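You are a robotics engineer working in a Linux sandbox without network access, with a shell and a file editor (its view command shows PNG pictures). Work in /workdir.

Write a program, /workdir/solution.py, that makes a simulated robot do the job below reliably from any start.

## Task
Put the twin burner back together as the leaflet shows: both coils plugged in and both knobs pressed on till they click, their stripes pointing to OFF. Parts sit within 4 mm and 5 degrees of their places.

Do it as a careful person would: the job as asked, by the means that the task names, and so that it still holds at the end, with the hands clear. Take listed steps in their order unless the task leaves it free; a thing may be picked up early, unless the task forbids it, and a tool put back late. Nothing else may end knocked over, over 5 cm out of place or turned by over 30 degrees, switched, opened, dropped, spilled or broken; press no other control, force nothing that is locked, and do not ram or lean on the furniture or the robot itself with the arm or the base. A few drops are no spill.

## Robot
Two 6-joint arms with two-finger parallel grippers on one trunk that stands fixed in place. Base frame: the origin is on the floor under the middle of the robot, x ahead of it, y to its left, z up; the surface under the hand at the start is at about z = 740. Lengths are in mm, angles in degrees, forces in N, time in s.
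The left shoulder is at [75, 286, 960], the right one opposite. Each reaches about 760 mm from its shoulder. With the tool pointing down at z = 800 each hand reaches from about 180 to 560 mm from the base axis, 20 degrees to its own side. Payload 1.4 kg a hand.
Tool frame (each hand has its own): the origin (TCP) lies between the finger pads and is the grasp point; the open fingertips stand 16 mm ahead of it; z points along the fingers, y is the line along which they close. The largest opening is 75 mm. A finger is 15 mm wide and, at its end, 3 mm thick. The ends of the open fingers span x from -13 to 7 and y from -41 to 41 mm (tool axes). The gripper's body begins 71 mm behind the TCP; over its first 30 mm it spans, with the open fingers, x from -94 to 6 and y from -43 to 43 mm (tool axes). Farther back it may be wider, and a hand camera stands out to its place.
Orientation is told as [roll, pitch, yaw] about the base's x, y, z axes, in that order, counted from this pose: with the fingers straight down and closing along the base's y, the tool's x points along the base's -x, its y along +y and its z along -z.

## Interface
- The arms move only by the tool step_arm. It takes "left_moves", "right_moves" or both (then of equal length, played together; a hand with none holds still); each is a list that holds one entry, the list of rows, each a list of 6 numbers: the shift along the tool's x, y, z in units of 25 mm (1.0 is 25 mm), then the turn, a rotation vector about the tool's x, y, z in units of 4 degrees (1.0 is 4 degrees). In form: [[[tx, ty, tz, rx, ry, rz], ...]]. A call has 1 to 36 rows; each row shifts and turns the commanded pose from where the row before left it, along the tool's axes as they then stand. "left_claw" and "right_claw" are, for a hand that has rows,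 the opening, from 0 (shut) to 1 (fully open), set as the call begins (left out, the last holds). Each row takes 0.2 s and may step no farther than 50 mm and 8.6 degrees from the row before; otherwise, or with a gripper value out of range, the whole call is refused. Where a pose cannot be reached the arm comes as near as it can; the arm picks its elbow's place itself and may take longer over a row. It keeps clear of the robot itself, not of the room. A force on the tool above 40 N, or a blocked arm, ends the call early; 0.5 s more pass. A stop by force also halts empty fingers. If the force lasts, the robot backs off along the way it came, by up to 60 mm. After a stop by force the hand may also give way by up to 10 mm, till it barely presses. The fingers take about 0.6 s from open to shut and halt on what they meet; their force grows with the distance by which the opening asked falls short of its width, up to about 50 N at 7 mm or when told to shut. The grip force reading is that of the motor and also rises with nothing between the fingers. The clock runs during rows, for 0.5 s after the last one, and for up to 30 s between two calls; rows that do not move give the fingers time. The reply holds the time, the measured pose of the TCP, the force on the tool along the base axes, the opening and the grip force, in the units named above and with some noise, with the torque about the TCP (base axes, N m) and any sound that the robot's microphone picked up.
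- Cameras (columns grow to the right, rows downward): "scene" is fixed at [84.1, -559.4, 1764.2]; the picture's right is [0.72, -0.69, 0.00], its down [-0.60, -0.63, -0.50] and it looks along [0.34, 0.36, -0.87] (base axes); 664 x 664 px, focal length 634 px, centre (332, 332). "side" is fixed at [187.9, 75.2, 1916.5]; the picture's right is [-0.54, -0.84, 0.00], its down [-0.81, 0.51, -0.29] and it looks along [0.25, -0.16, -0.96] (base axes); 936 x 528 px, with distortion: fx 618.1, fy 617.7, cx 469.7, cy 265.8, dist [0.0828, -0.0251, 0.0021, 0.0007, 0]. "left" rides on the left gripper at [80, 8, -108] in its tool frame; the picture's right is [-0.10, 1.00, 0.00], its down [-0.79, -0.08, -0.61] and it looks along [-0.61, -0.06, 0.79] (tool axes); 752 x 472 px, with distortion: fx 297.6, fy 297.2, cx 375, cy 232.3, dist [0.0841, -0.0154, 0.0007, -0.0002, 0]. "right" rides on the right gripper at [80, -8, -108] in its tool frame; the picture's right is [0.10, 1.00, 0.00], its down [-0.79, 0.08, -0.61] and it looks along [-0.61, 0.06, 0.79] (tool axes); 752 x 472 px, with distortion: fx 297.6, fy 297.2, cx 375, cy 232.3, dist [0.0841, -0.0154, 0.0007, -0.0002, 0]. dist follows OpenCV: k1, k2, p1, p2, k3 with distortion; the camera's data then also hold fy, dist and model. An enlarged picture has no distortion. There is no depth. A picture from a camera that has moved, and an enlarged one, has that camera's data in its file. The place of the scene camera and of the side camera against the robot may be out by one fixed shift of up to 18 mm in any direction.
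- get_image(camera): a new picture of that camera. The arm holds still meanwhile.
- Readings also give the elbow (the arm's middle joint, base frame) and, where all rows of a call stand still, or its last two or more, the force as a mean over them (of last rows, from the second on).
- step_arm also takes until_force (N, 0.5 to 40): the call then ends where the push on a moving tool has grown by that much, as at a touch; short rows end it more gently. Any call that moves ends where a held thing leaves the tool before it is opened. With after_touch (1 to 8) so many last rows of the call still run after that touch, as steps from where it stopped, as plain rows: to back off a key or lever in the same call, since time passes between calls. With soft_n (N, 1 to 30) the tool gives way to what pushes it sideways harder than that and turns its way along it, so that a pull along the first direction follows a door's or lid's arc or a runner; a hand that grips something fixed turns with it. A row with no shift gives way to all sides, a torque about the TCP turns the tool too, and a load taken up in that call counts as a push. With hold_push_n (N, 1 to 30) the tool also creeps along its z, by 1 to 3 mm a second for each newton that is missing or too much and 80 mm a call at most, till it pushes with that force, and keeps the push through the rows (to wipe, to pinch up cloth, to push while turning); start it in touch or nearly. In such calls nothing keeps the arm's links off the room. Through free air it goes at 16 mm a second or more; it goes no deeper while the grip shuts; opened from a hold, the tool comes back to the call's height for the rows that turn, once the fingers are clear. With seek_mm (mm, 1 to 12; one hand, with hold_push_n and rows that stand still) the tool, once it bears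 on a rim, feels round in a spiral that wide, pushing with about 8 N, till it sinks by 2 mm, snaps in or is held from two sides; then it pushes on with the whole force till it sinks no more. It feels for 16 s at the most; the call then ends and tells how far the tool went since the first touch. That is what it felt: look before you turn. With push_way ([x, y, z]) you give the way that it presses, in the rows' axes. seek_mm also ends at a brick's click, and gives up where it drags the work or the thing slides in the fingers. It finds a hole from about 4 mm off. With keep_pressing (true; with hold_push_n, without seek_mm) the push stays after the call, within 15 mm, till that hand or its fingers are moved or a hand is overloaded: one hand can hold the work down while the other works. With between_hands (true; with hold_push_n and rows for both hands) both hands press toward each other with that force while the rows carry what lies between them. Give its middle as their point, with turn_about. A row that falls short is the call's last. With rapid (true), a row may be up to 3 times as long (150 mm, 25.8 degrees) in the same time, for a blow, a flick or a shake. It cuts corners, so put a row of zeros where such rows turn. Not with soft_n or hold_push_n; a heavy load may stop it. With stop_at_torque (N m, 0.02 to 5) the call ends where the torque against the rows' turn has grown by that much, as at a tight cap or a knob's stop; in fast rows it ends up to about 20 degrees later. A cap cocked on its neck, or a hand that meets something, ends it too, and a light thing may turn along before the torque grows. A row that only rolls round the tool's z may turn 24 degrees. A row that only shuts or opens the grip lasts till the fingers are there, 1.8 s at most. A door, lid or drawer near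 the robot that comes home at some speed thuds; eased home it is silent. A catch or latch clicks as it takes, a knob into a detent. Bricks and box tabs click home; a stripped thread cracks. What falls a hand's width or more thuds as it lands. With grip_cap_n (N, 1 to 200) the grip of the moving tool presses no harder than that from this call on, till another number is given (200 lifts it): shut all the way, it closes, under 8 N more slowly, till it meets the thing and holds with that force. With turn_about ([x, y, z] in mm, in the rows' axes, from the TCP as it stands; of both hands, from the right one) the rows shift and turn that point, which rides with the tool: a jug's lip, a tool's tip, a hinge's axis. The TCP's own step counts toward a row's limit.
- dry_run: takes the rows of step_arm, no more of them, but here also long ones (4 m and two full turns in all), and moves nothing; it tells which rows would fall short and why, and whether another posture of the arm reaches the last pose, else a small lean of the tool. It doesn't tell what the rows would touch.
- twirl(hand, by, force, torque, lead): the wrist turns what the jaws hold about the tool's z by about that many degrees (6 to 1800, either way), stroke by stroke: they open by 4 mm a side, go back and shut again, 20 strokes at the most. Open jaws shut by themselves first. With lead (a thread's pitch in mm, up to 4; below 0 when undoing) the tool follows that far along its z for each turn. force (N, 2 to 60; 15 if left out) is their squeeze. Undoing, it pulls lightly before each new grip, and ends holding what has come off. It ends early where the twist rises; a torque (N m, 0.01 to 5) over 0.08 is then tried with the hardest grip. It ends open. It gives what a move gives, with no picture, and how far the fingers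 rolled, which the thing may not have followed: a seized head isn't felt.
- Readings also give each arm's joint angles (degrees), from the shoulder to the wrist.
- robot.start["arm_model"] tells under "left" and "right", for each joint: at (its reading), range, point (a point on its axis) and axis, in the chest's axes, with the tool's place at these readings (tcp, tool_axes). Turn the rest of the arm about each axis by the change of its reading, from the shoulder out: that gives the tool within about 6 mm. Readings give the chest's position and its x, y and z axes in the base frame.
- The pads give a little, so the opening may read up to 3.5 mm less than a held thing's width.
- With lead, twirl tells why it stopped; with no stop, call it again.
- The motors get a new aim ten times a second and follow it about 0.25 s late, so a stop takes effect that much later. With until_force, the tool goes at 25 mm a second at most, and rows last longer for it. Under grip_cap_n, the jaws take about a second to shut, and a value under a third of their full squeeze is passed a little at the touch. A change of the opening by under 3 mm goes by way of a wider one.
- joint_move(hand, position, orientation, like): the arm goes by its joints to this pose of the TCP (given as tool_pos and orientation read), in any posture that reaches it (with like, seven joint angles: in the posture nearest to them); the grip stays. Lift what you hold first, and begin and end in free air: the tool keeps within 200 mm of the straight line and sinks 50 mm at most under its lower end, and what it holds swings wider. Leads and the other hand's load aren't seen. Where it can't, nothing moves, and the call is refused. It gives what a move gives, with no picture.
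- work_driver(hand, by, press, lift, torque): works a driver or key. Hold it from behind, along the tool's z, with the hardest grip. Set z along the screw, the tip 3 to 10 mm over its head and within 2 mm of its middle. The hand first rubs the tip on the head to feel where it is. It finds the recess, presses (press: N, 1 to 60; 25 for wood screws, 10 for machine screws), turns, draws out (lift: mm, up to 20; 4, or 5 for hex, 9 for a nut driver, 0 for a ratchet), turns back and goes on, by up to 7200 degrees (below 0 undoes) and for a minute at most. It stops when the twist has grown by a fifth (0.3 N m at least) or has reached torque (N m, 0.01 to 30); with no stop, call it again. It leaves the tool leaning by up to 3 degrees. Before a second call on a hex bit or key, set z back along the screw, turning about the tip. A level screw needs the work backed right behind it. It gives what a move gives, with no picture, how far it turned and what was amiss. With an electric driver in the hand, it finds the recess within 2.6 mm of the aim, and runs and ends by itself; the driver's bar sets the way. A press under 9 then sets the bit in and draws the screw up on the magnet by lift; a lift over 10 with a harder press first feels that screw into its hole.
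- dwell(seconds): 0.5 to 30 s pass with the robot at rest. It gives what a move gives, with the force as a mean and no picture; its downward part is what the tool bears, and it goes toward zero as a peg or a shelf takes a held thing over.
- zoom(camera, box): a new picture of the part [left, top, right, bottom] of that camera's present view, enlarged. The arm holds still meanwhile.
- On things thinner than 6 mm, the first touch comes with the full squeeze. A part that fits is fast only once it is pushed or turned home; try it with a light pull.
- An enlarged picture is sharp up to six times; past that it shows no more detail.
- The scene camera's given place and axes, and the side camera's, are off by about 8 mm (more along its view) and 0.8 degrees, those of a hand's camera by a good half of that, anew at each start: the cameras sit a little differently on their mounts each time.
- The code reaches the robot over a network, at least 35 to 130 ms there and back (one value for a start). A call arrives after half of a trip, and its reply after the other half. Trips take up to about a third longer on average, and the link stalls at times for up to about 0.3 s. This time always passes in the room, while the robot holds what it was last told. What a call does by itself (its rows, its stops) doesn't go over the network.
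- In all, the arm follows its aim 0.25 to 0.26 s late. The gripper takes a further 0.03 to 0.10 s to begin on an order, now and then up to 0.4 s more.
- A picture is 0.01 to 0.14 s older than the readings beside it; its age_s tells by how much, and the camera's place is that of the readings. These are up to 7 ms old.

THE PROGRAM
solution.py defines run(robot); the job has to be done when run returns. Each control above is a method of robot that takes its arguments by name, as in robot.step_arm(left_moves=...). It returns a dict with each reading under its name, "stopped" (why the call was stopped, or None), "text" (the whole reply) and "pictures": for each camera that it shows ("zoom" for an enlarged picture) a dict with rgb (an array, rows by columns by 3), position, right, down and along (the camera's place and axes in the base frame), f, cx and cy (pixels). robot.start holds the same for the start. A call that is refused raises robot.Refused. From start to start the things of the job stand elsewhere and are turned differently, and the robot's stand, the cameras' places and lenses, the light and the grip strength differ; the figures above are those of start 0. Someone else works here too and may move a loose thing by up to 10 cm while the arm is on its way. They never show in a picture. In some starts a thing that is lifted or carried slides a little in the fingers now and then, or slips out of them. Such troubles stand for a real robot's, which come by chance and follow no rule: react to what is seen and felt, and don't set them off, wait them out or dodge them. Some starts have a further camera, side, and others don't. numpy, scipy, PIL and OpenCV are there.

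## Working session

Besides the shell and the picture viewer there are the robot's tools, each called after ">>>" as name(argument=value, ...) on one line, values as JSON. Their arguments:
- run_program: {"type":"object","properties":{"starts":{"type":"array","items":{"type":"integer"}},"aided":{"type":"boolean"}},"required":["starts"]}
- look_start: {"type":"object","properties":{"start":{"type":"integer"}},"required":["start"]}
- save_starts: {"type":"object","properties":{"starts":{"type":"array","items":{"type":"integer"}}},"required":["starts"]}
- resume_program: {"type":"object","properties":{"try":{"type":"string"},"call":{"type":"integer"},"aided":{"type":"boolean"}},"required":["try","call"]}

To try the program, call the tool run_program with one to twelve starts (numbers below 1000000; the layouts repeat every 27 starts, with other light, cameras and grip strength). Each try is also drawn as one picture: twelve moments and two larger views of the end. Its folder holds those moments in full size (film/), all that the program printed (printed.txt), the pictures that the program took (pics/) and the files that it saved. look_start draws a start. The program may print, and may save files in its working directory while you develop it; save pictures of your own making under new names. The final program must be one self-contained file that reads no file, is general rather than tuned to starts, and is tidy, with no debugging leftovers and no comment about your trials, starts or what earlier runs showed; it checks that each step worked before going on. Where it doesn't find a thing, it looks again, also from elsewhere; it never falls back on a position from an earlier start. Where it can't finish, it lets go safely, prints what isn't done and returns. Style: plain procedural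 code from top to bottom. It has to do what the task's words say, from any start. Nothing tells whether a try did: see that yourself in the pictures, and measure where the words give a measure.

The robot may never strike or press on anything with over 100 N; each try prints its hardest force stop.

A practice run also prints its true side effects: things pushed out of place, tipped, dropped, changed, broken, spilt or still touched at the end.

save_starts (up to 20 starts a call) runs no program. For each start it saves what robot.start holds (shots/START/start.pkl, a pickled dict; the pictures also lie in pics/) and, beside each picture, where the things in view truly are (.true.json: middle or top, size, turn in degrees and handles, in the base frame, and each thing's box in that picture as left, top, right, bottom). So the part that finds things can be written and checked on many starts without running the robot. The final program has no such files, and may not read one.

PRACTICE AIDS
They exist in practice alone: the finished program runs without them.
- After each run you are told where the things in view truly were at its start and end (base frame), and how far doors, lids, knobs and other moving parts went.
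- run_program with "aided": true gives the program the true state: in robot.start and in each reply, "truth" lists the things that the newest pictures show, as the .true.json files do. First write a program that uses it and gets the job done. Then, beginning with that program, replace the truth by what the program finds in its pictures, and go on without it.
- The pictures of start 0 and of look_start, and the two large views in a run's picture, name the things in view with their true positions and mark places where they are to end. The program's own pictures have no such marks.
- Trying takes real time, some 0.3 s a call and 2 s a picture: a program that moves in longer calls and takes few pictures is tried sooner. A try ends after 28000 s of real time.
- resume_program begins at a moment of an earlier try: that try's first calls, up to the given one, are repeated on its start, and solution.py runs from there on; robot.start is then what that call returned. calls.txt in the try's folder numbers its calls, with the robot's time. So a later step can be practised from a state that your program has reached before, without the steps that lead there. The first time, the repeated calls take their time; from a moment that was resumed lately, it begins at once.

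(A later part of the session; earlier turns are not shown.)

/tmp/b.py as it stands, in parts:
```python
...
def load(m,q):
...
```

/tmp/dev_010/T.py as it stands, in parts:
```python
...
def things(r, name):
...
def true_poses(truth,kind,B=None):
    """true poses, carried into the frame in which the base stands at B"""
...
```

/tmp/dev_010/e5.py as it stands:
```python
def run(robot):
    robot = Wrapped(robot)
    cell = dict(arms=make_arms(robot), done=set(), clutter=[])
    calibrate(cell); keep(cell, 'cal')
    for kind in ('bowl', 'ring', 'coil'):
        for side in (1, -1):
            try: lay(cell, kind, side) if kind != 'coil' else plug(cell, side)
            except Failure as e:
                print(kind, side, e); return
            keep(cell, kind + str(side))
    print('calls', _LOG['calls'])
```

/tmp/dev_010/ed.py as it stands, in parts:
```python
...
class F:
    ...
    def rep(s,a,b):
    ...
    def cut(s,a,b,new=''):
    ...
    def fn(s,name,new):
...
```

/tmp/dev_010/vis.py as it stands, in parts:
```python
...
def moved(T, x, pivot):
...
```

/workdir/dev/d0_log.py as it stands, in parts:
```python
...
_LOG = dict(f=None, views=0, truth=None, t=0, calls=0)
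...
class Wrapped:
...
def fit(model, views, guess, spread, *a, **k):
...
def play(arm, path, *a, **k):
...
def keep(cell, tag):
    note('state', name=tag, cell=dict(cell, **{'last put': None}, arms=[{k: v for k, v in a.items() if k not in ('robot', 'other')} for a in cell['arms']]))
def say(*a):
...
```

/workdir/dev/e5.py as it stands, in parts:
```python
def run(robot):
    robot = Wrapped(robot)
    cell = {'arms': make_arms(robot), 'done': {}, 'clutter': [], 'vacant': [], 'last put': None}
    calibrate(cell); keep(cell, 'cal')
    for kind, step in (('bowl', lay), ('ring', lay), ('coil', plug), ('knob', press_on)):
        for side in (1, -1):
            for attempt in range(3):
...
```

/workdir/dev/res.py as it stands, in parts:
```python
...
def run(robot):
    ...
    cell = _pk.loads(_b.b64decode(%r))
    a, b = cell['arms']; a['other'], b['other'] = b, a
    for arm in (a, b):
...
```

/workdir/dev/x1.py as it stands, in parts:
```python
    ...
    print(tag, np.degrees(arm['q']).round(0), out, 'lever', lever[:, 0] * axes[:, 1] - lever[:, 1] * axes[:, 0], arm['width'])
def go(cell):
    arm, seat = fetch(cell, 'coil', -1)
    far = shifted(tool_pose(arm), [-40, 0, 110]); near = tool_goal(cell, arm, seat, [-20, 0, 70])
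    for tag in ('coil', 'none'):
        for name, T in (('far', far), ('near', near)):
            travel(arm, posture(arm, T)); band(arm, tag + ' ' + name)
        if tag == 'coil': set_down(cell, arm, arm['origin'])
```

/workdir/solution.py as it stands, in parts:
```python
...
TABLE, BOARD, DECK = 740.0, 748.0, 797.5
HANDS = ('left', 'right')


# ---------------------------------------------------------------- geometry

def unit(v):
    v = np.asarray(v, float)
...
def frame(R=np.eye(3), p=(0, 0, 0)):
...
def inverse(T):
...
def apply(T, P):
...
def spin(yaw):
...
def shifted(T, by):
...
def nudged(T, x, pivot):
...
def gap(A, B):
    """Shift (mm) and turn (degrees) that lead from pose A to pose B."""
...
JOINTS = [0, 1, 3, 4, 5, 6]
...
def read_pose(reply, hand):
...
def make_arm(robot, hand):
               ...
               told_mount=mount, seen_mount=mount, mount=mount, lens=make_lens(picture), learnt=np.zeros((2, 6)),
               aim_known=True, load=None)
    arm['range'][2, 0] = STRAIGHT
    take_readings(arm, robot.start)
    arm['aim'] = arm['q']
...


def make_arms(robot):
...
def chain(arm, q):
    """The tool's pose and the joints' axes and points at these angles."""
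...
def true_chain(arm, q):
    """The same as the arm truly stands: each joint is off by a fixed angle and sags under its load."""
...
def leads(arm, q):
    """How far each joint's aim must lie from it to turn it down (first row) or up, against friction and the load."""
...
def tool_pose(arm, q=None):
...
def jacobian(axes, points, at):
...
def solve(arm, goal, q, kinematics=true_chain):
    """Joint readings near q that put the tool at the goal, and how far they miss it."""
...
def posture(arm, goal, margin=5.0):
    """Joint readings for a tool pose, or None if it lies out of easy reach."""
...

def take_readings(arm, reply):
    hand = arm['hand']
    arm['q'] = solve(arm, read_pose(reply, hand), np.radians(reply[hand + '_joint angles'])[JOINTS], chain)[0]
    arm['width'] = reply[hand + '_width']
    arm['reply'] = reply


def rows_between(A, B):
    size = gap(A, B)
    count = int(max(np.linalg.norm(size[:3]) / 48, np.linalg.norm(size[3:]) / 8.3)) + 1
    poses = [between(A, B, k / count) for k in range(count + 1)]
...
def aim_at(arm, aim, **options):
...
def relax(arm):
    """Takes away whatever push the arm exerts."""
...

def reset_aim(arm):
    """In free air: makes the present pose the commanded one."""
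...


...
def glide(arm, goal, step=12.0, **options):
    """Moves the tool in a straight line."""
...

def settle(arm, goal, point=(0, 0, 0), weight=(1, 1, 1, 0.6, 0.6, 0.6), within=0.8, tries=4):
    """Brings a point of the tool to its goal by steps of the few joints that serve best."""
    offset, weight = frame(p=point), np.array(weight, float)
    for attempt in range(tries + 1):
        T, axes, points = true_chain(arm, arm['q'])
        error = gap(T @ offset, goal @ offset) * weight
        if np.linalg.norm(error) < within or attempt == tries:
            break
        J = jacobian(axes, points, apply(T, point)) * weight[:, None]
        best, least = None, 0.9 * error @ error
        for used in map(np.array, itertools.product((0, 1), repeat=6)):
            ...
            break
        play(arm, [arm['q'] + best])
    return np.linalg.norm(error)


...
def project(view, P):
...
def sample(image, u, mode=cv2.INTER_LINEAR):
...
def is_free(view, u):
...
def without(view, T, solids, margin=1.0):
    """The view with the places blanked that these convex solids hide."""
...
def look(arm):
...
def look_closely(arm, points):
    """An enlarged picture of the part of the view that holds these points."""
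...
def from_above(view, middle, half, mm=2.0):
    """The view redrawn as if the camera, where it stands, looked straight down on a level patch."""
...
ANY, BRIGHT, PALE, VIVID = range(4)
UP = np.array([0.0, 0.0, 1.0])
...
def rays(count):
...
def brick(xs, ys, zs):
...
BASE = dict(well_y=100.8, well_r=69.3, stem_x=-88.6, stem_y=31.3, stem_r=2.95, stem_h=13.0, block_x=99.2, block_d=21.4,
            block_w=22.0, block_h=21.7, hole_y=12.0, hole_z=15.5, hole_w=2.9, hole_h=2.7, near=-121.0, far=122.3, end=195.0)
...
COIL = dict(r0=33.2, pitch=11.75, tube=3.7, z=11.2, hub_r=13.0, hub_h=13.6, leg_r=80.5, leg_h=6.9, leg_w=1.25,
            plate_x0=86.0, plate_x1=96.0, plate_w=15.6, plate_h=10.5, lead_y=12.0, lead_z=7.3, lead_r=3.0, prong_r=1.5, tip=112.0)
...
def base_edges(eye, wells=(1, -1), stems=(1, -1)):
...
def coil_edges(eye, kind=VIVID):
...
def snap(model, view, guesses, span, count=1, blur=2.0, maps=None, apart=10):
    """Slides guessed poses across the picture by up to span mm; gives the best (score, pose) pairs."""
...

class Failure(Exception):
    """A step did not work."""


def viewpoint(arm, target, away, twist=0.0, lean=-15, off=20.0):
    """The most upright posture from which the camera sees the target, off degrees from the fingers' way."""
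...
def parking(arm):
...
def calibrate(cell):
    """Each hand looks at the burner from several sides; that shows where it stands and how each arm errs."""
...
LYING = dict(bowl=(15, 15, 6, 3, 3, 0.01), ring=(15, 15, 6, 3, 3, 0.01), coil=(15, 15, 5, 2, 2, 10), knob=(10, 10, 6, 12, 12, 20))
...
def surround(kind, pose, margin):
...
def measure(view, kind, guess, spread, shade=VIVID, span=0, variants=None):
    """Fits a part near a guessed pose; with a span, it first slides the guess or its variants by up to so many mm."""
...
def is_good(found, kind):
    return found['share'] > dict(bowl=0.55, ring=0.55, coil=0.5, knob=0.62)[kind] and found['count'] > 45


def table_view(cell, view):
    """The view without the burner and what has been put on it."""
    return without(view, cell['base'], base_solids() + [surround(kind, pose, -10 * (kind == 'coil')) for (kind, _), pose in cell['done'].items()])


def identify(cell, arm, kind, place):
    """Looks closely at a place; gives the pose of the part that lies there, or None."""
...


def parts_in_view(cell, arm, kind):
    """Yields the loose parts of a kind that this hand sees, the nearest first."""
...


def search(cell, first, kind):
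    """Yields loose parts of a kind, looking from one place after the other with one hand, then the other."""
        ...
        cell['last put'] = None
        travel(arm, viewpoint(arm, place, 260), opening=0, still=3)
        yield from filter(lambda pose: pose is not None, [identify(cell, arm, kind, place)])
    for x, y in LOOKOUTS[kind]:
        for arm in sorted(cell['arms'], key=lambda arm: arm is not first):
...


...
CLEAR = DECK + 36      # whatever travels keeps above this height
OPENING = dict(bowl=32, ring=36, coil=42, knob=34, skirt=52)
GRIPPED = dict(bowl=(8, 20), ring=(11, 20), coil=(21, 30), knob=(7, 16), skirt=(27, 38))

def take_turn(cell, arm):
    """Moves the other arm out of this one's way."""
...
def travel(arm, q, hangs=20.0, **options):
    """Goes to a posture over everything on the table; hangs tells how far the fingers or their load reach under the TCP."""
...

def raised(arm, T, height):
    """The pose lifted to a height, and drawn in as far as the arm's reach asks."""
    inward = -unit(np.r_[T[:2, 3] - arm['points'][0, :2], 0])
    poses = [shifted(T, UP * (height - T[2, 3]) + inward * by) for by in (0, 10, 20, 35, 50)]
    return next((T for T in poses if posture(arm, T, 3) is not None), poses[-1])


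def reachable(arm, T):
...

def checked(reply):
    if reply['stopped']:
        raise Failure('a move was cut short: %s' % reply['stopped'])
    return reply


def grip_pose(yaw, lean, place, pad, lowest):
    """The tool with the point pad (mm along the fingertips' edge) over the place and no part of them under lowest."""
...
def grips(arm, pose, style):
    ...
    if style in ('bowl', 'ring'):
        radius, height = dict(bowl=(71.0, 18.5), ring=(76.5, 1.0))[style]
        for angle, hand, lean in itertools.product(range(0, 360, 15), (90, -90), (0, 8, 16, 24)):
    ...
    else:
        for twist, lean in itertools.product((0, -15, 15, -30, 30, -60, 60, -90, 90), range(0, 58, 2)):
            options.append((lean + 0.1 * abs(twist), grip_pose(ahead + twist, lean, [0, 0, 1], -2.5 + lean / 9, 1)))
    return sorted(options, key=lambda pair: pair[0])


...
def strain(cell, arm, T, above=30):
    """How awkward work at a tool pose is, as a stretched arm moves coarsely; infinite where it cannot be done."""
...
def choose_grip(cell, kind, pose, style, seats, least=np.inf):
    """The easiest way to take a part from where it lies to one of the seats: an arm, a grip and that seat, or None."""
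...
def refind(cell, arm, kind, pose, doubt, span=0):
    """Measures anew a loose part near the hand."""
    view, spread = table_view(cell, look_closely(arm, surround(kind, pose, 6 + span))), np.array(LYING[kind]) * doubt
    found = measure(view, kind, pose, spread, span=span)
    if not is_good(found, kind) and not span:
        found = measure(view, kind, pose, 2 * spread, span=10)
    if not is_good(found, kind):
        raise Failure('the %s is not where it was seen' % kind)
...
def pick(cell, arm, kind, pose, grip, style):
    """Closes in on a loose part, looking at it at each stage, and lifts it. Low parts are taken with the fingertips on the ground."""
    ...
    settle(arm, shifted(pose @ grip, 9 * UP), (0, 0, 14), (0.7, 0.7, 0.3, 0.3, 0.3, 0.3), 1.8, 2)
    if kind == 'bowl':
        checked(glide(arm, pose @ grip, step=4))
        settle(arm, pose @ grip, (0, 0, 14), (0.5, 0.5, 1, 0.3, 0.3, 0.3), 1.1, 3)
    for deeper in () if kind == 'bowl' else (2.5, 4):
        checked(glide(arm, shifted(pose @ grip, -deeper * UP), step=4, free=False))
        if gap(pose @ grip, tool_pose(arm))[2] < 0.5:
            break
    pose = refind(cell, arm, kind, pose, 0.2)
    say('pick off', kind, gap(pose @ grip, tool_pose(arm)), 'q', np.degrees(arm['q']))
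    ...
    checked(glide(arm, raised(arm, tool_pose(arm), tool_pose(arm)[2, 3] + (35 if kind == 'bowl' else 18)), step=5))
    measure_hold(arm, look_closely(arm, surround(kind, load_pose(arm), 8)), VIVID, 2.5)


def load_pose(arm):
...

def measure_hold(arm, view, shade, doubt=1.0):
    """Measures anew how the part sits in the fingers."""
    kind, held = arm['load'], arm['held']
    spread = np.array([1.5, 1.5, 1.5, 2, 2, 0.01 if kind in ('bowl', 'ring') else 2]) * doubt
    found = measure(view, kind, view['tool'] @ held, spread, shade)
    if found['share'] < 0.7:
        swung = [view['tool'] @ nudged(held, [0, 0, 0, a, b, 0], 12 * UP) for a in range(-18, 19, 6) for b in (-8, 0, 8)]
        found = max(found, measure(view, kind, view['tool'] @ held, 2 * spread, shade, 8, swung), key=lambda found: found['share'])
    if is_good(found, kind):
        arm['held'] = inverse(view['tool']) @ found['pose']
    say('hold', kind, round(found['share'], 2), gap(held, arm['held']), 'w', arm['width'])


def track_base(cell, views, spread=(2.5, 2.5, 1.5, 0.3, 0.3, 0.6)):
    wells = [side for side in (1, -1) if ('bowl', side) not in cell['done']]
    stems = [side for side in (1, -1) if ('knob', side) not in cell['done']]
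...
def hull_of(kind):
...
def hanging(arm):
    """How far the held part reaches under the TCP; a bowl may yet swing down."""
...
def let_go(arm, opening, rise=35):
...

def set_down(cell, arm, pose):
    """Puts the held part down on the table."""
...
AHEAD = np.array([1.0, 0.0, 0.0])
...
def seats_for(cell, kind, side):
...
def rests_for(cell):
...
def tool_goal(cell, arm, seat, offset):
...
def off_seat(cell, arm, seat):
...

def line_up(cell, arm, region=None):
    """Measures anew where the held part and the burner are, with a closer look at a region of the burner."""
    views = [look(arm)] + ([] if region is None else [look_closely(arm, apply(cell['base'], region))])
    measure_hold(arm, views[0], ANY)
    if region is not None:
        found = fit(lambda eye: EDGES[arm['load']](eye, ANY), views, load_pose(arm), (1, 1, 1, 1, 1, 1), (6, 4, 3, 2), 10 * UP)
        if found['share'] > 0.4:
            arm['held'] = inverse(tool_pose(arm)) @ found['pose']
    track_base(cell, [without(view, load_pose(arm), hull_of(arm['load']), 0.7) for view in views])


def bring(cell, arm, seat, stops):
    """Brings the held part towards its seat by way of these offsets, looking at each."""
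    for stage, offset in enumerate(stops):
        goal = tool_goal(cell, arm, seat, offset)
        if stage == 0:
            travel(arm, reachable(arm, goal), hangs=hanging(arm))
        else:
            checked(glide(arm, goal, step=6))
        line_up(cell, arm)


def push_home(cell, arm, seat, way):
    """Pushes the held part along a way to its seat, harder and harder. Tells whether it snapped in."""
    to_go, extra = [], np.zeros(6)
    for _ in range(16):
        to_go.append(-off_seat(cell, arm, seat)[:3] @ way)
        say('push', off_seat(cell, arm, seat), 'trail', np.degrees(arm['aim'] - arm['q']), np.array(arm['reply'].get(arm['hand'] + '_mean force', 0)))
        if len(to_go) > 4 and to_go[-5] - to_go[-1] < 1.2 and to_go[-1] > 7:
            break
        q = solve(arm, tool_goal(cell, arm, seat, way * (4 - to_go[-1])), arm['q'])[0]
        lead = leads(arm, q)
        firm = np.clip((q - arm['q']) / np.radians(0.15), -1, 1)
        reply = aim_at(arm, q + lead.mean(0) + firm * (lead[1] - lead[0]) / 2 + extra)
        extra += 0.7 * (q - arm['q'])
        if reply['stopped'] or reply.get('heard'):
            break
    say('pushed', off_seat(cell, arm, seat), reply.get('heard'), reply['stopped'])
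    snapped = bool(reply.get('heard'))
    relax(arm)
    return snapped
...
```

View /tmp/v.png

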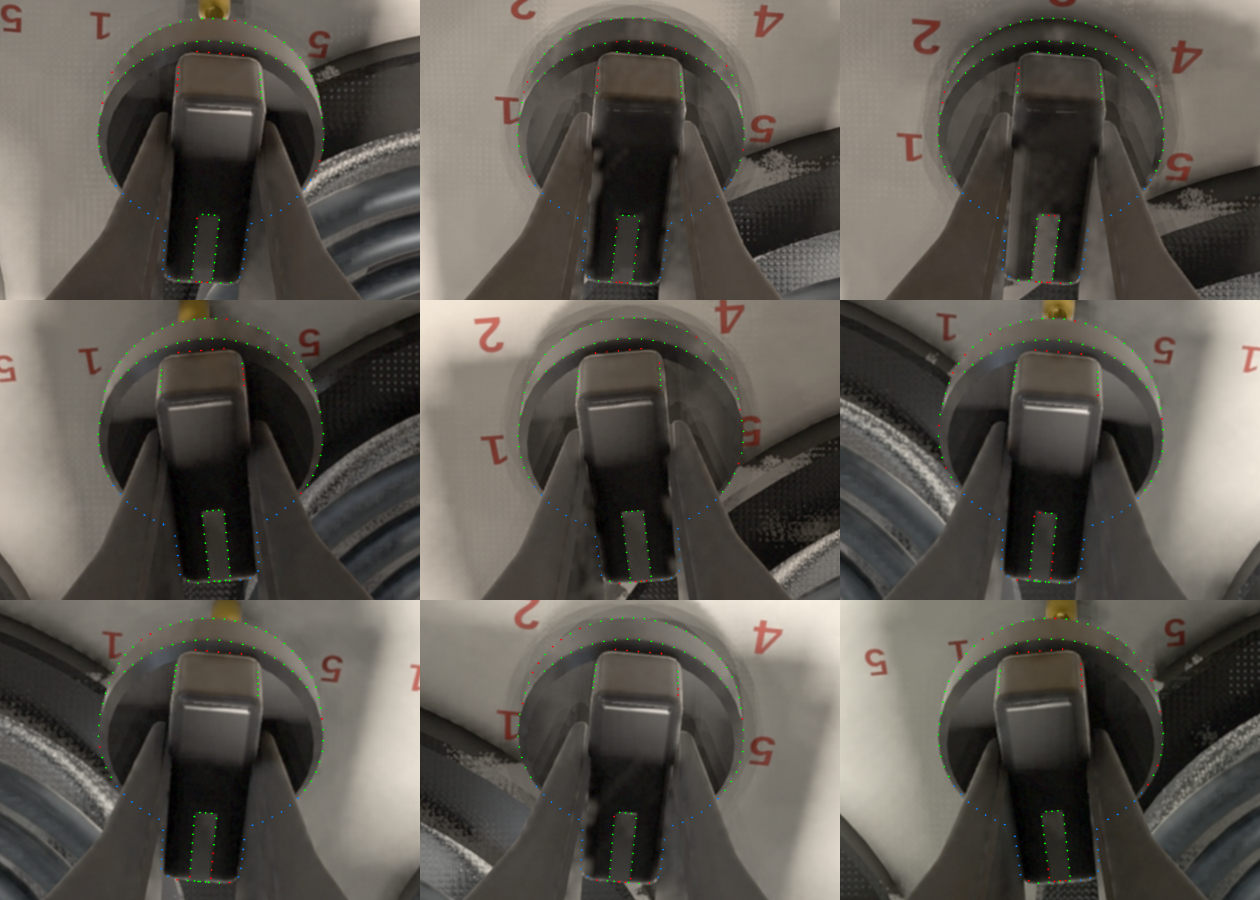

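```bash
cd /workdir; dev/py - <<'E'
from ed import F
f=F('p1')
f.fn('take_readings','''def take_readings(arm, reply):
    """Joint angles that agree with both the joints' readings and the finer reading of the tool's pose."""
    hand = arm['hand']
    q = np.radians(reply[hand + '_joint angles'])[JOINTS]
    T, axes, points = chain(arm, q)
    J = jacobian(axes, points, T[:3, 3])
    arm['q'] = q + np.linalg.solve(J.T @ J + 700 * np.eye(6), J.T @ gap(T, read_pose(reply, hand)))
    arm['width'], arm['reply'] = reply[hand + '_width'], reply
    arm['snapped'] |= any(sound in str(reply.get('heard')) for sound in ('snap', 'click'))
''')
f.rep("aim_known=True, load=None)","aim_known=True, load=None, snapped=False)")
f.rep('''def settle(arm, goal, point=(0, 0, 0), weight=(1, 1, 1, 0.6, 0.6, 0.6), within=0.8, tries=4):
    """Brings a point of the tool to its goal by steps of the few joints that serve best."""
    offset, weight = frame(p=point), np.array(weight, float)
    for attempt in range(tries + 1):
        T, axes, points = true_chain(arm, arm['q'])
        error = gap(T @ offset, goal @ offset) * weight
        if np.linalg.norm(error) < within or attempt == tries:
            break
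        J = jacobian(axes, points, apply(T, point)) * weight[:, None]
''','''def miss_of(arm, goal, point, weight):
    return gap(tool_pose(arm) @ frame(p=point), goal @ frame(p=point)) * weight


def settle(arm, goal, point, weight, within, tries):
    """Brings a point of the tool to its goal by steps of the few joints that serve best."""
    for _ in range(tries):
        error = miss_of(arm, goal, point, weight)
        if np.linalg.norm(error) < within:
            break
        T, axes, points = true_chain(arm, arm['q'])
        J = jacobian(axes, points, apply(T, point)) * np.array(weight)[:, None]
''')
f.rep("""        play(arm, [arm['q'] + best])
    return np.linalg.norm(error)
""","""        checked(play(arm, [arm['q'] + best]))
""")
f.rep('''def reset_aim(arm):''','''def checked(reply):
    if reply['stopped']:
        raise Failure('a move was cut short: %s' % reply['stopped'])
    return reply


def reset_aim(arm):''')
f.rep('''HANDS = ('left', 'right')
''','''HANDS = ('left', 'right')


class Failure(Exception):
    """A step did not work."""
''')
F('p3').rep('''class Failure(Exception):
    """A step did not work."""


''','')
f=F('p4')
f.rep("dict(bowl=0.55, ring=0.55, coil=0.5, knob=0.62)","dict(bowl=0.52, ring=0.44, coil=0.5, knob=0.62)")
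f.cut('def identify(','def parts_in_view(','''def on_burner(pose):
    return pose[2, 3] > BOARD + 22


def look_at_part(cell, arm, kind, pose, margin):
    """A close view of a loose part, and the kind of edge by which it stands out from its ground."""
    view = look_closely(arm, surround(kind, pose, margin))
    return (view, ANY) if on_burner(pose) else (table_view(cell, view), VIVID)


def identify(cell, arm, kind, place):
    """Looks closely at a place; gives the pose of the part that lies there, or None."""
    guess = frame(p=place)
    view, shade = look_at_part(cell, arm, kind, guess, 18)
    ray = (place - view['pose'][:3, 3]) / (view['pose'][2, 3] - place[2])
    if kind in ('bowl', 'ring'):
        variants = [shifted(guess, ray * lower) for lower in (-8, 0, 8, 16)]
    else:
        variants = [frame(spin(yaw), place) for yaw in range(0, 360, 8 if kind == 'coil' else 15)]
    found = measure(view, kind, guess, LYING[kind], shade, 16, variants)
    return found['pose'] if is_good(found, kind) else None


''')
f.rep("""        travel(arm, viewpoint(arm, place, 260), opening=0, still=3)
        yield from filter(lambda pose: pose is not None, [identify(cell, arm, kind, place)])
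""","""        q = viewpoint(arm, place, 260)
        if q is not None:
            take_turn(cell, arm)
            travel(arm, q, opening=0, still=3)
            yield from filter(lambda pose: pose is not None, [identify(cell, arm, kind, place)])
""")
f.rep("""[surround(kind, pose, -10 * (kind == 'coil')) for (kind, _), pose in cell['done'].items()])""","""[surround(kind, pose, -10 * (kind == 'coil')) for (kind, _), pose in cell['done'].items()])""")
f=F('p5')
f.fn('checked','')
f.rep("knob=34, skirt=52)","knob=34, skirt=52, pinch=50)").rep("skirt=(27, 38))","skirt=(27, 38), pinch=(7, 36))")
f.fn('raised','''def raised(arm, T, height):
    """The pose lifted to a height, and drawn in where the arm is stretched."""
    inward = -unit(np.r_[T[:2, 3] - arm['points'][0, :2], 0])
    poses = [shifted(T, UP * (height - T[2, 3]) + inward * by) for by in (0, 5, 10, 20, 35, 50)]
    postures = (posture(arm, T, 2) for T in poses)
    return next((T for T, q in zip(poses, postures) if q is not None and q[2] > np.radians(40)), poses[-1])
''')
f.rep("dict(bowl=(71.0, 18.5), ring=(76.5, 1.0))[style]","dict(bowl=(71.0, 18.5), ring=(76.5, 4.0 if on_burner(pose) else 1.0))[style]")
f.rep("""    else:
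        for twist, lean in itertools.product((0, -15, 15, -30, 30, -60, 60, -90, 90), range(0, 58, 2)):
            options.append((lean + 0.1 * abs(twist), grip_pose(ahead + twist, lean, [0, 0, 1], -2.5 + lean / 9, 1)))
""","""    elif style == 'skirt':
        for twist, lean in itertools.product((0, -15, 15, -30, 30, -60, 60, -90, 90), range(0, 58, 2)):
            options.append((lean + 0.1 * abs(twist), grip_pose(ahead + twist, lean, [0, 0, 1], -2.5 + lean / 9, 1)))
    else:
        for twist, lean, short in itertools.product((0, -10, 10), range(44, 62, 2), (0, 4, 8)):
            place = spin(ahead + twist) @ [-short, 0, 10]
            options.append((lean + 2 * short + 0.1 * abs(twist), grip_pose(ahead + twist, lean, place, -2.5, 11)))
""")
f.rep("""    view, spread = table_view(cell, look_closely(arm, surround(kind, pose, 6 + span))), np.array(LYING[kind]) * doubt
    found = measure(view, kind, pose, spread, span=span)
    if not is_good(found, kind) and not span:
        found = measure(view, kind, pose, 2 * spread, span=10)
""","""    view, shade = look_at_part(cell, arm, kind, pose, 6 + span)
    spread = np.array(LYING[kind]) * doubt
    found = measure(view, kind, pose, spread, shade, span)
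    if not is_good(found, kind) and not span:
        found = measure(view, kind, pose, 2 * spread, shade, 10)
""")
f.rep("""    if kind == 'bowl':
        checked(glide(arm, pose @ grip, step=4))
        settle(arm, pose @ grip, (0, 0, 14), (0.5, 0.5, 1, 0.3, 0.3, 0.3), 1.1, 3)
    for deeper in () if kind == 'bowl' else (2.5, 4):
        checked(glide(arm, shifted(pose @ grip, -deeper * UP), step=4, free=False))
        if gap(pose @ grip, tool_pose(arm))[2] < 0.5:
            break
""","""    if kind == 'bowl' or (kind != 'knob' and on_burner(pose)):
        checked(glide(arm, pose @ grip, step=4))
        settle(arm, pose @ grip, (0, 0, 14), (0.5, 0.5, 1, 0.3, 0.3, 0.3), 1.1, 3)
    else:
        for deeper in (2.5, 4):
            checked(glide(arm, shifted(pose @ grip, -deeper * UP), step=4, free=False))
            if gap(pose @ grip, tool_pose(arm))[2] < 0.5:
                break
""")
f.rep("""    measure_hold(arm, look_closely(arm, surround(kind, load_pose(arm), 8)), VIVID, 2.5)
""","""    measure_hold(arm, *look_at_part(cell, arm, kind, shifted(load_pose(arm), [0, 0, 0]), 8)[:1], ANY if on_burner(pose) else VIVID, 2.5)
""".replace("*look_at_part(cell, arm, kind, shifted(load_pose(arm), [0, 0, 0]), 8)[:1]","look_closely(arm, surround(kind, load_pose(arm), 8))"))
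f.fn('measure_hold','''def measure_hold(arm, view, shade, doubt=1.0):
    """Measures anew how the part sits in the fingers, where it may have slid or swung."""
    kind, held = arm['load'], arm['held']
    if arm['width'] < 4:
        raise Failure('the %s has slipped out of the fingers' % kind)
    spread = np.array([1.5, 1.5, 1.5, 2, 2, 0.01 if kind in ('bowl', 'ring') else 2]) * doubt
    found = measure(view, kind, view['tool'] @ held, spread, shade)
    if found['share'] < 0.72:
        swung = [view['tool'] @ nudged(held, [0, 0, 0, a, b, 0], 12 * UP) for a in range(-18, 19, 6) for b in (-16, -8, 0, 8, 16)]
        other = measure(view, kind, view['tool'] @ held, 2 * spread, shade, 10, swung)
        found = other if other['share'] > found['share'] + 0.06 else found
    if is_good(found, kind):
        arm['held'] = inverse(view['tool']) @ found['pose']
    say('hold', kind, round(found['share'], 2), gap(held, arm['held']), 'w', arm['width'])
''')
f.fn('track_base','''def track_base(cell, views):
    """Measures anew where the burner stands, as seen from this posture; looks farther round if it has moved."""
    wells = [side for side in (1, -1) if ('bowl', side) not in cell['done']]
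    stems = [side for side in (1, -1) if ('knob', side) not in cell['done']]
    model, base = (lambda eye: base_edges(eye, wells, stems)), cell['base']
    found = fit(model, views, base, (2.5, 2.5, 1.5, 0.3, 0.3, 0.6), (8, 5, 3, 2))
    if found['share'] < 0.55:
        guesses = [nudged(base, [0, 0, 0, 0, 0, yaw], base[:3, 3]) for yaw in (-3, -1.5, 0, 1.5, 3)]
        start = snap(model, from_above(views[0], base[:3, 3], (170, 240), 1.0), guesses, 20)[0][1]
        other = fit(model, views, start, (4, 4, 2, 0.4, 0.4, 1.5), (8, 5, 3, 2))
        found = other if other['share'] > found['share'] + 0.1 else found
    if found['share'] < 0.45 or found['count'] < 20:
        say('base not seen', found['share'], found['count'])
        return False
    cell['base'] = found['pose']
    return True
''')
f.fn('set_down','''def bare_spot(view, place):
    """The nearest place with even colour all round it, off a board's edge and off other things."""
    for offset in sorted(itertools.product(range(-45, 46, 15), range(-45, 46, 15), [0]), key=np.linalg.norm):
        u = project(view, place + offset + np.vstack([radius * rays(16) for radius in (6, 16, 26, 36)]))
        free = is_free(view, u)
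        if free.mean() > 0.7:
            rgb = sample(view['rgb'], u[free][:, None])[:, 0] + 5
            if np.ptp(rgb / rgb.sum(1, keepdims=True), axis=0).max() < 0.07:
                return place + offset
    return place


def set_down(cell, arm, pose):
    """Puts the held part down on the table."""
    goal = pose @ inverse(arm['held'])
    travel(arm, reachable(arm, raised(arm, goal, goal[2, 3] + 70)), hangs=hanging(arm))
    if arm['load'] == 'knob':
        view = look(arm)
        spot = frame(pose[:3, :3], bare_spot(without(view, load_pose(arm), hull_of('knob'), 3), pose[:3, 3]))
        say('spot', spot[:3, 3] - pose[:3, 3])
        pose = spot if strain(cell, arm, spot @ inverse(arm['held'])) < np.inf else pose
        goal = pose @ inverse(arm['held'])
    checked(glide(arm, shifted(goal, 10 * UP), step=8))
    settle(arm, shifted(goal, 7 * UP), arm['held'][:3, 3], (0.2, 0.2, 0.5, 0.6, 0.6, 0.1), 1.5, 2)
    checked(glide(arm, shifted(goal, 0.5 * UP), step=3, free=False))
    cell['last put'] = arm, pose[:3, 3]
    let_go(arm, arm['width'] + 14)
''')
f=F('p6')
f.fn('fetch','''def bring_nearer(cell, pose):
    """Moves a knob to where it can be taken by its fin, stripe ahead. Tells whether it could be reached."""
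    for style, most in (('skirt', 95), ('pinch', np.inf), ('skirt', np.inf)):
        choice = choose_grip(cell, 'knob', pose, style, rests_for(cell), most)
        if choice is not None:
            arm, grip, rest = choice
            pick(cell, arm, 'knob', pose, grip, style)
            set_down(cell, arm, rest)
            return True
    return False


def fetch(cell, kind, side):
    """Finds a loose part and picks it up so that it can go to its seat. Gives the arm and the seat."""
    for _ in range(3):
        for pose in search(cell, cell['arms'][side < 0], kind):
            choice = choose_grip(cell, kind, pose, kind, seats_for(cell, kind, side), 40 if kind == 'knob' else np.inf)
            if choice is not None:
                arm, grip, seat = choice
                pick(cell, arm, kind, pose, grip, kind)
                return arm, inverse(cell['base']) @ seat
            if kind == 'knob' and bring_nearer(cell, pose):
                break
        else:
            break
    raise Failure('no %s was found within reach' % kind)
''')
f.cut('def line_up(',None,'''def line_up(cell, arm, region=None):
    """Measures anew where the held part and the burner are, with a closer look at a region of the burner."""
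    kind = arm['load']
    views = [look(arm)] + ([] if region is None else [look_closely(arm, apply(cell['base'], region))])
    measure_hold(arm, views[-1 if kind == 'knob' else 0], ANY)
    if kind == 'coil' and region is not None:
        found = fit(lambda eye: coil_edges(eye, ANY), views, load_pose(arm), (1, 1, 1, 1, 1, 1), (6, 4, 3, 2), 10 * UP)
        if is_good(found, kind):
            arm['held'] = inverse(tool_pose(arm)) @ found['pose']
    return track_base(cell, [without(view, load_pose(arm), hull_of(kind), 0.7) for view in views])


def bring(cell, arm, seat, stops):
    """Brings the held part towards its seat by way of these offsets, looking at each."""
    for stage, offset in enumerate(stops):
        goal = tool_goal(cell, arm, seat, offset)
        if stage == 0:
            travel(arm, reachable(arm, goal), hangs=hanging(arm))
        else:
            checked(glide(arm, goal, step=6))
        if not line_up(cell, arm) and stage == 0:
            cell['base lost'] = True
            raise Failure('the burner is not where it was seen')


def push_home(cell, arm, seat, way):
    """Pushes the held part along a way to its seat, harder and harder, till it snaps in or plainly sticks."""
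    to_go, extra = [], np.zeros(6)
    while len(to_go) < 16 and not arm['snapped']:
        to_go.append(-off_seat(cell, arm, seat)[:3] @ way)
        say('push', off_seat(cell, arm, seat), 'trail', np.degrees(arm['aim'] - arm['q']), np.array(arm['reply'].get(arm['hand'] + '_mean force', 0)))
        if len(to_go) > 4 and to_go[-5] - to_go[-1] < 1.2 and to_go[-1] > 7:
            break
        q = solve(arm, tool_goal(cell, arm, seat, way * (4 - to_go[-1])), arm['q'])[0]
        lead, firm = leads(arm, q), np.clip((q - arm['q']) / np.radians(0.15), -1, 1)
        if aim_at(arm, q + lead.mean(0) + firm * (lead[1] - lead[0]) / 2 + extra)['stopped']:
            break
        extra += 0.7 * (q - arm['q'])
    say('pushed', arm['load'], off_seat(cell, arm, seat), arm['snapped'], len(to_go))
    relax(arm)


def fasten(cell, arm, seat, way, stops, point, weight, region):
    """Lines a point of the held part up at each stop and pushes the part home; tries again a little aside if it sticks."""
    arm['snapped'] = False
    for aside in ((0, 0), (0, 0), (1.2, 0.6), (-1.2, 0.6), (0, -1.0)):
        aside = [0, aside[0], aside[1]] if way[0] else [aside[1], aside[0], 0]
        for offset, within in stops:
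            goal = lambda: tool_goal(cell, arm, seat, np.add(offset, aside))
            checked(glide(arm, goal(), step=3))
            for _ in range(3):
                settle(arm, goal(), apply(arm['held'], point), weight, within, 5)
                line_up(cell, arm, region)
                say('off', off_seat(cell, arm, seat), 'miss', miss_of(arm, goal(), apply(arm['held'], point), weight))
                if np.linalg.norm(miss_of(arm, goal(), apply(arm['held'], point), weight)) < 2 * within:
                    break
        push_home(cell, arm, seat, way)
        if not arm['snapped']:
            glide(arm, tool_goal(cell, arm, seat, -18 * way), step=3, free=False)
            relax(arm)
        if arm['snapped'] or off_seat(cell, arm, seat)[:3] @ way > -3:
            return
    raise Failure('the %s did not snap in' % arm['load'])


def inspect(cell, arm, kind, seat):
    """Where a part that has been let go of sits, in the burner's frame; None if it is not seen near its seat."""
    view = look(arm)
    track_base(cell, [without(view, cell['base'] @ seat, hull_of(kind), 1)])
    if kind == 'knob':
        view = look_closely(arm, surround(kind, cell['base'] @ seat, 10))
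    spread = np.array([3, 3, 2, 2, 2, 0.01 if kind in ('bowl', 'ring') else 4])
    found = measure(view, kind, cell['base'] @ seat, spread, ANY)
    if not is_good(found, kind):
        found = measure(view, kind, cell['base'] @ seat, 3 * spread, ANY, 20)
    say('inspect', kind, round(found['share'], 2), gap(seat, inverse(cell['base']) @ found['pose']))
    return inverse(cell['base']) @ found['pose'] if is_good(found, kind) else None


def sits_well(seat, pose):
    off = np.full(6, np.inf) if pose is None else gap(seat, pose)
    return np.linalg.norm(off[:2]) < 3.2 and abs(off[2]) < 3.5 and np.linalg.norm(off[3:]) < 3.5


def lay(cell, kind, side):
    """Sets a bowl into its well or a ring over its bowl."""
    arm, seat = fetch(cell, kind, side)
    if not on_burner(arm['origin']):
        cell['vacant'].append(np.r_[arm['origin'][:2, 3], BOARD] + dict(bowl=45, ring=-45)[kind] * AHEAD)
    bring(cell, arm, seat, [UP * dict(bowl=50, ring=32)[kind], UP * dict(bowl=22, ring=14)[kind]])
    opening = arm['width'] + 12
    tips = apply(seat @ inverse(arm['held']), brick((4, -9), (opening / 2 + 3, -opening / 2 - 3), (16,)))
    drop = max(1.0, dict(bowl=2.0, ring=4.0)[kind] - tips[:, 2].min())
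    for above in (7, 4)[:1 + (kind == 'ring')]:
        if above == 4:
            line_up(cell, arm)
        settle(arm, tool_goal(cell, arm, seat, (drop + above) * UP), arm['held'][:3, 3], (1, 1, 0.3, 1, 1, 0.1), 1.0, 3)
    checked(glide(arm, tool_goal(cell, arm, seat, drop * UP), step=3, free=False))
    say('lay', kind, off_seat(cell, arm, seat), 'drop', drop)
    let_go(arm, opening)
    pose = inspect(cell, arm, kind, seat)
    if not sits_well(seat, pose):
        cell['last put'] = arm, (cell['base'] @ (seat if pose is None else pose))[:3, 3]
        raise Failure('the %s does not sit right' % kind)
    cell['done'][kind, side] = pose


def plug(cell, kind, side):
    """Slides a coil's prongs into its block, with its legs on the ring."""
    arm, seat = fetch(cell, kind, side)
    bring(cell, arm, seat, [[-20, 0, 32], [-20, 0, 14]])
    fasten(cell, arm, seat, AHEAD, [([-19, 0, 7], 1.6), ([-17, 0, 2.5], 1.0), ([-15.5, 0, 0.3], 0.7)], [COIL['tip'], 0, COIL['lead_z']],
           (0.3, 1, 0.9, 0.4, 0.8, 0.5), brick((70, 125), side * BASE['well_y'] + np.array([-35, 35]), (0, 25)))
    cell['done'][kind, side] = seat
    let_go(arm, 40)
    inspect(cell, arm, kind, seat)


def press_on(cell, kind, side):
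    """Presses a knob onto its stem, with its stripe towards OFF."""
    arm, seat = fetch(cell, kind, side)
    bring(cell, arm, seat, [60 * UP])
    fasten(cell, arm, seat, -UP, [(47 * UP, 1.5), (16 * UP, 0.7)], [0, 0, 0],
           (1, 1, 0.25, 0.5, 0.5, 0.5), apply(seat, brick((-25, 25), (-45, 45), (0, 70))))
    cell['done'][kind, side] = seat
    let_go(arm, 30)
    inspect(cell, arm, kind, seat)


def find_base_again(cell):
    for arm in cell['arms']:
        take_turn(cell, arm)
        travel(arm, viewpoint(arm, cell['base'][:3, 3], 330), opening=0, still=3)
        view = look(arm)
        wells = [side for side in (1, -1) if ('bowl', side) not in cell['done']]
        model, base = (lambda eye: base_edges(eye, wells)), cell['base']
        guesses = [nudged(base, [0, 0, 0, 0, 0, yaw], base[:3, 3]) for yaw in range(-30, 31, 3)]
        starts = snap(model, from_above(view, base[:3, 3], (260, 330)), guesses, 120, 4)
        found = max((fit(model, [view], T, (15, 15, 2, 0.5, 0.5, 4), (12, 8, 5, 3, 2)) for _, T in starts), key=lambda found: found['share'])
        if found['share'] > 0.6:
            cell['base'], cell['base lost'] = found['pose'], False
            return


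def recover(cell):
    """After a step that failed: puts back what a hand holds, and draws the hands off."""
    for arm in cell['arms']:
        if arm['load'] and arm['width'] > 4:
            set_down(cell, arm, arm['origin'])
        elif arm['load']:
            arm['load'], cell['last put'] = None, (arm, arm['origin'][:3, 3])
        elif tool_pose(arm)[2, 3] < CLEAR:
            let_go(arm, max(arm['width'], 40))
    if cell['base lost']:
        find_base_again(cell)


def achieve(cell, step, kind, side):
    """Tries a step up to five times. Gives what went wrong last, or None once it has worked."""
    trouble = None
    for _ in range(5):
        try:
            if trouble:
                recover(cell)
            if (kind, side) not in cell['done']:
                step(cell, kind, side)
            return None
        except (Failure, cell['robot'].Refused) as failure:
            trouble = str(failure)
            say('FAIL', kind, side, trouble); print(kind, side, trouble[:90], _LOG['calls'])
    return trouble
''')
open('/workdir/dev/e5.py','w').write('''def run(robot):
    robot = Wrapped(robot)
    cell = {'robot': robot, 'arms': make_arms(robot), 'done': {}, 'clutter': [], 'vacant': [], 'last put': None, 'base lost': False}
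    calibrate(cell); keep(cell, 'cal')
    go(cell)
''')
open('/workdir/dev/x0.py','w').write('''def go(cell):
    for kind, step in (('bowl', lay), ('ring', lay), ('coil', plug), ('knob', press_on)):
        for side in (1, -1):
            if achieve(cell, step, kind, side):
                print('NOT DONE', kind, side); return
            keep(cell, kind + str(side))
    for arm in cell['arms']: travel(arm, posture(arm, parking(arm)))
    print('DONE')
''')
f=F('d0'); f.rep("**{'last put': None}","**{'last put': None, 'robot': None}")
F('res').rep("a, b = cell['arms'];","cell['robot'] = robot; a, b = cell['arms'];")
E
dev/mk.sh d0_log.py x0.py e5.py; dev/py -m pyflakes solution.py 2>&1 | head; cat > /tmp/t.py <<'E'
from T import *
class R: pass
for s in range(20):
    r=R(); r.start=pickle.load(open(f'/workdir/shots/{s}/start.pkl','rb')); tr={}
    for f in glob.glob(f'/workdir/shots/{s}/pics/*.true.json'):
        j=json.load(open(f))
        for t in (j if isinstance(j,list) else j['things']): tr[t['name'],tuple(t['centre'])]=t
    tr=list(tr.values()); b=[t for t in tr if t['name']=='twin burner base'][0]; arms=make_arms(r)
    cell=dict(arms=arms,done={},clutter=[],base=frame(spin(b['yaw']+90),[b['centre'][0]+1,b['centre'][1],DECK]),vacant=[np.r_[P[:2,3],BOARD]+45*AHEAD for P in true_poses(tr,'bowl')]+[np.r_[P[:2,3],BOARD]-45*AHEAD for P in true_poses(tr,'ring')])
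    for P in true_poses(tr,'knob'):
        if P[0,3]<665: continue
        for style,most in (('skirt',95),('pinch',np.inf),('skirt',np.inf)):
            c=choose_grip(cell,'knob',P,style,rests_for(cell),most)
            if c: print(s,P[:2,3],style,most,'lean %.0f'%np.degrees(np.arccos(-c[1][2,2])),'elbow %.0f'%np.degrees(posture(c[0],P@c[1])[2]),c[2][:2,3].round(),c[1][:3,3].round()); break
        else: print(s,'none')
E
dev/py /tmp/t.py
```

```text
python3.13: No module named pyflakes
1 [728. -72.] pinch inf lean 54 elbow 40 [ 364. -479.] [14. -0. 24.]
2 [671.  34.] skirt 95 lean 48 elbow 52 [295. 419.] [ 3.  9. 15.]
4 [ 671. -205.] skirt 95 lean 36 elbow 54 [ 491. -381.] [-8.  1. 16.]
5 [667.  74.] skirt 95 lean 44 elbow 52 [327. 432.] [ 3.  9. 15.]
8 [677. -30.] skirt 95 lean 50 elbow 52 [ 545. -433.] [ 9.  5. 14.]
9 [688.   7.] skirt 95 lean 50 elbow 35 [498. 369.] [-10.   4.  14.]
12 [667.  46.] skirt 95 lean 46 elbow 53 [315. 488.] [ 8. -6. 15.]
14 [678. -50.] skirt 95 lean 50 elbow 53 [ 322. -450.] [-7. -7. 14.]
15 [672. -30.] skirt 95 lean 50 elbow 55 [ 469. -444.] [-7. -8. 14.]
16 [668.  46.] skirt 95 lean 48 elbow 54 [538. 431.] [ -2. -10.  15.]
```

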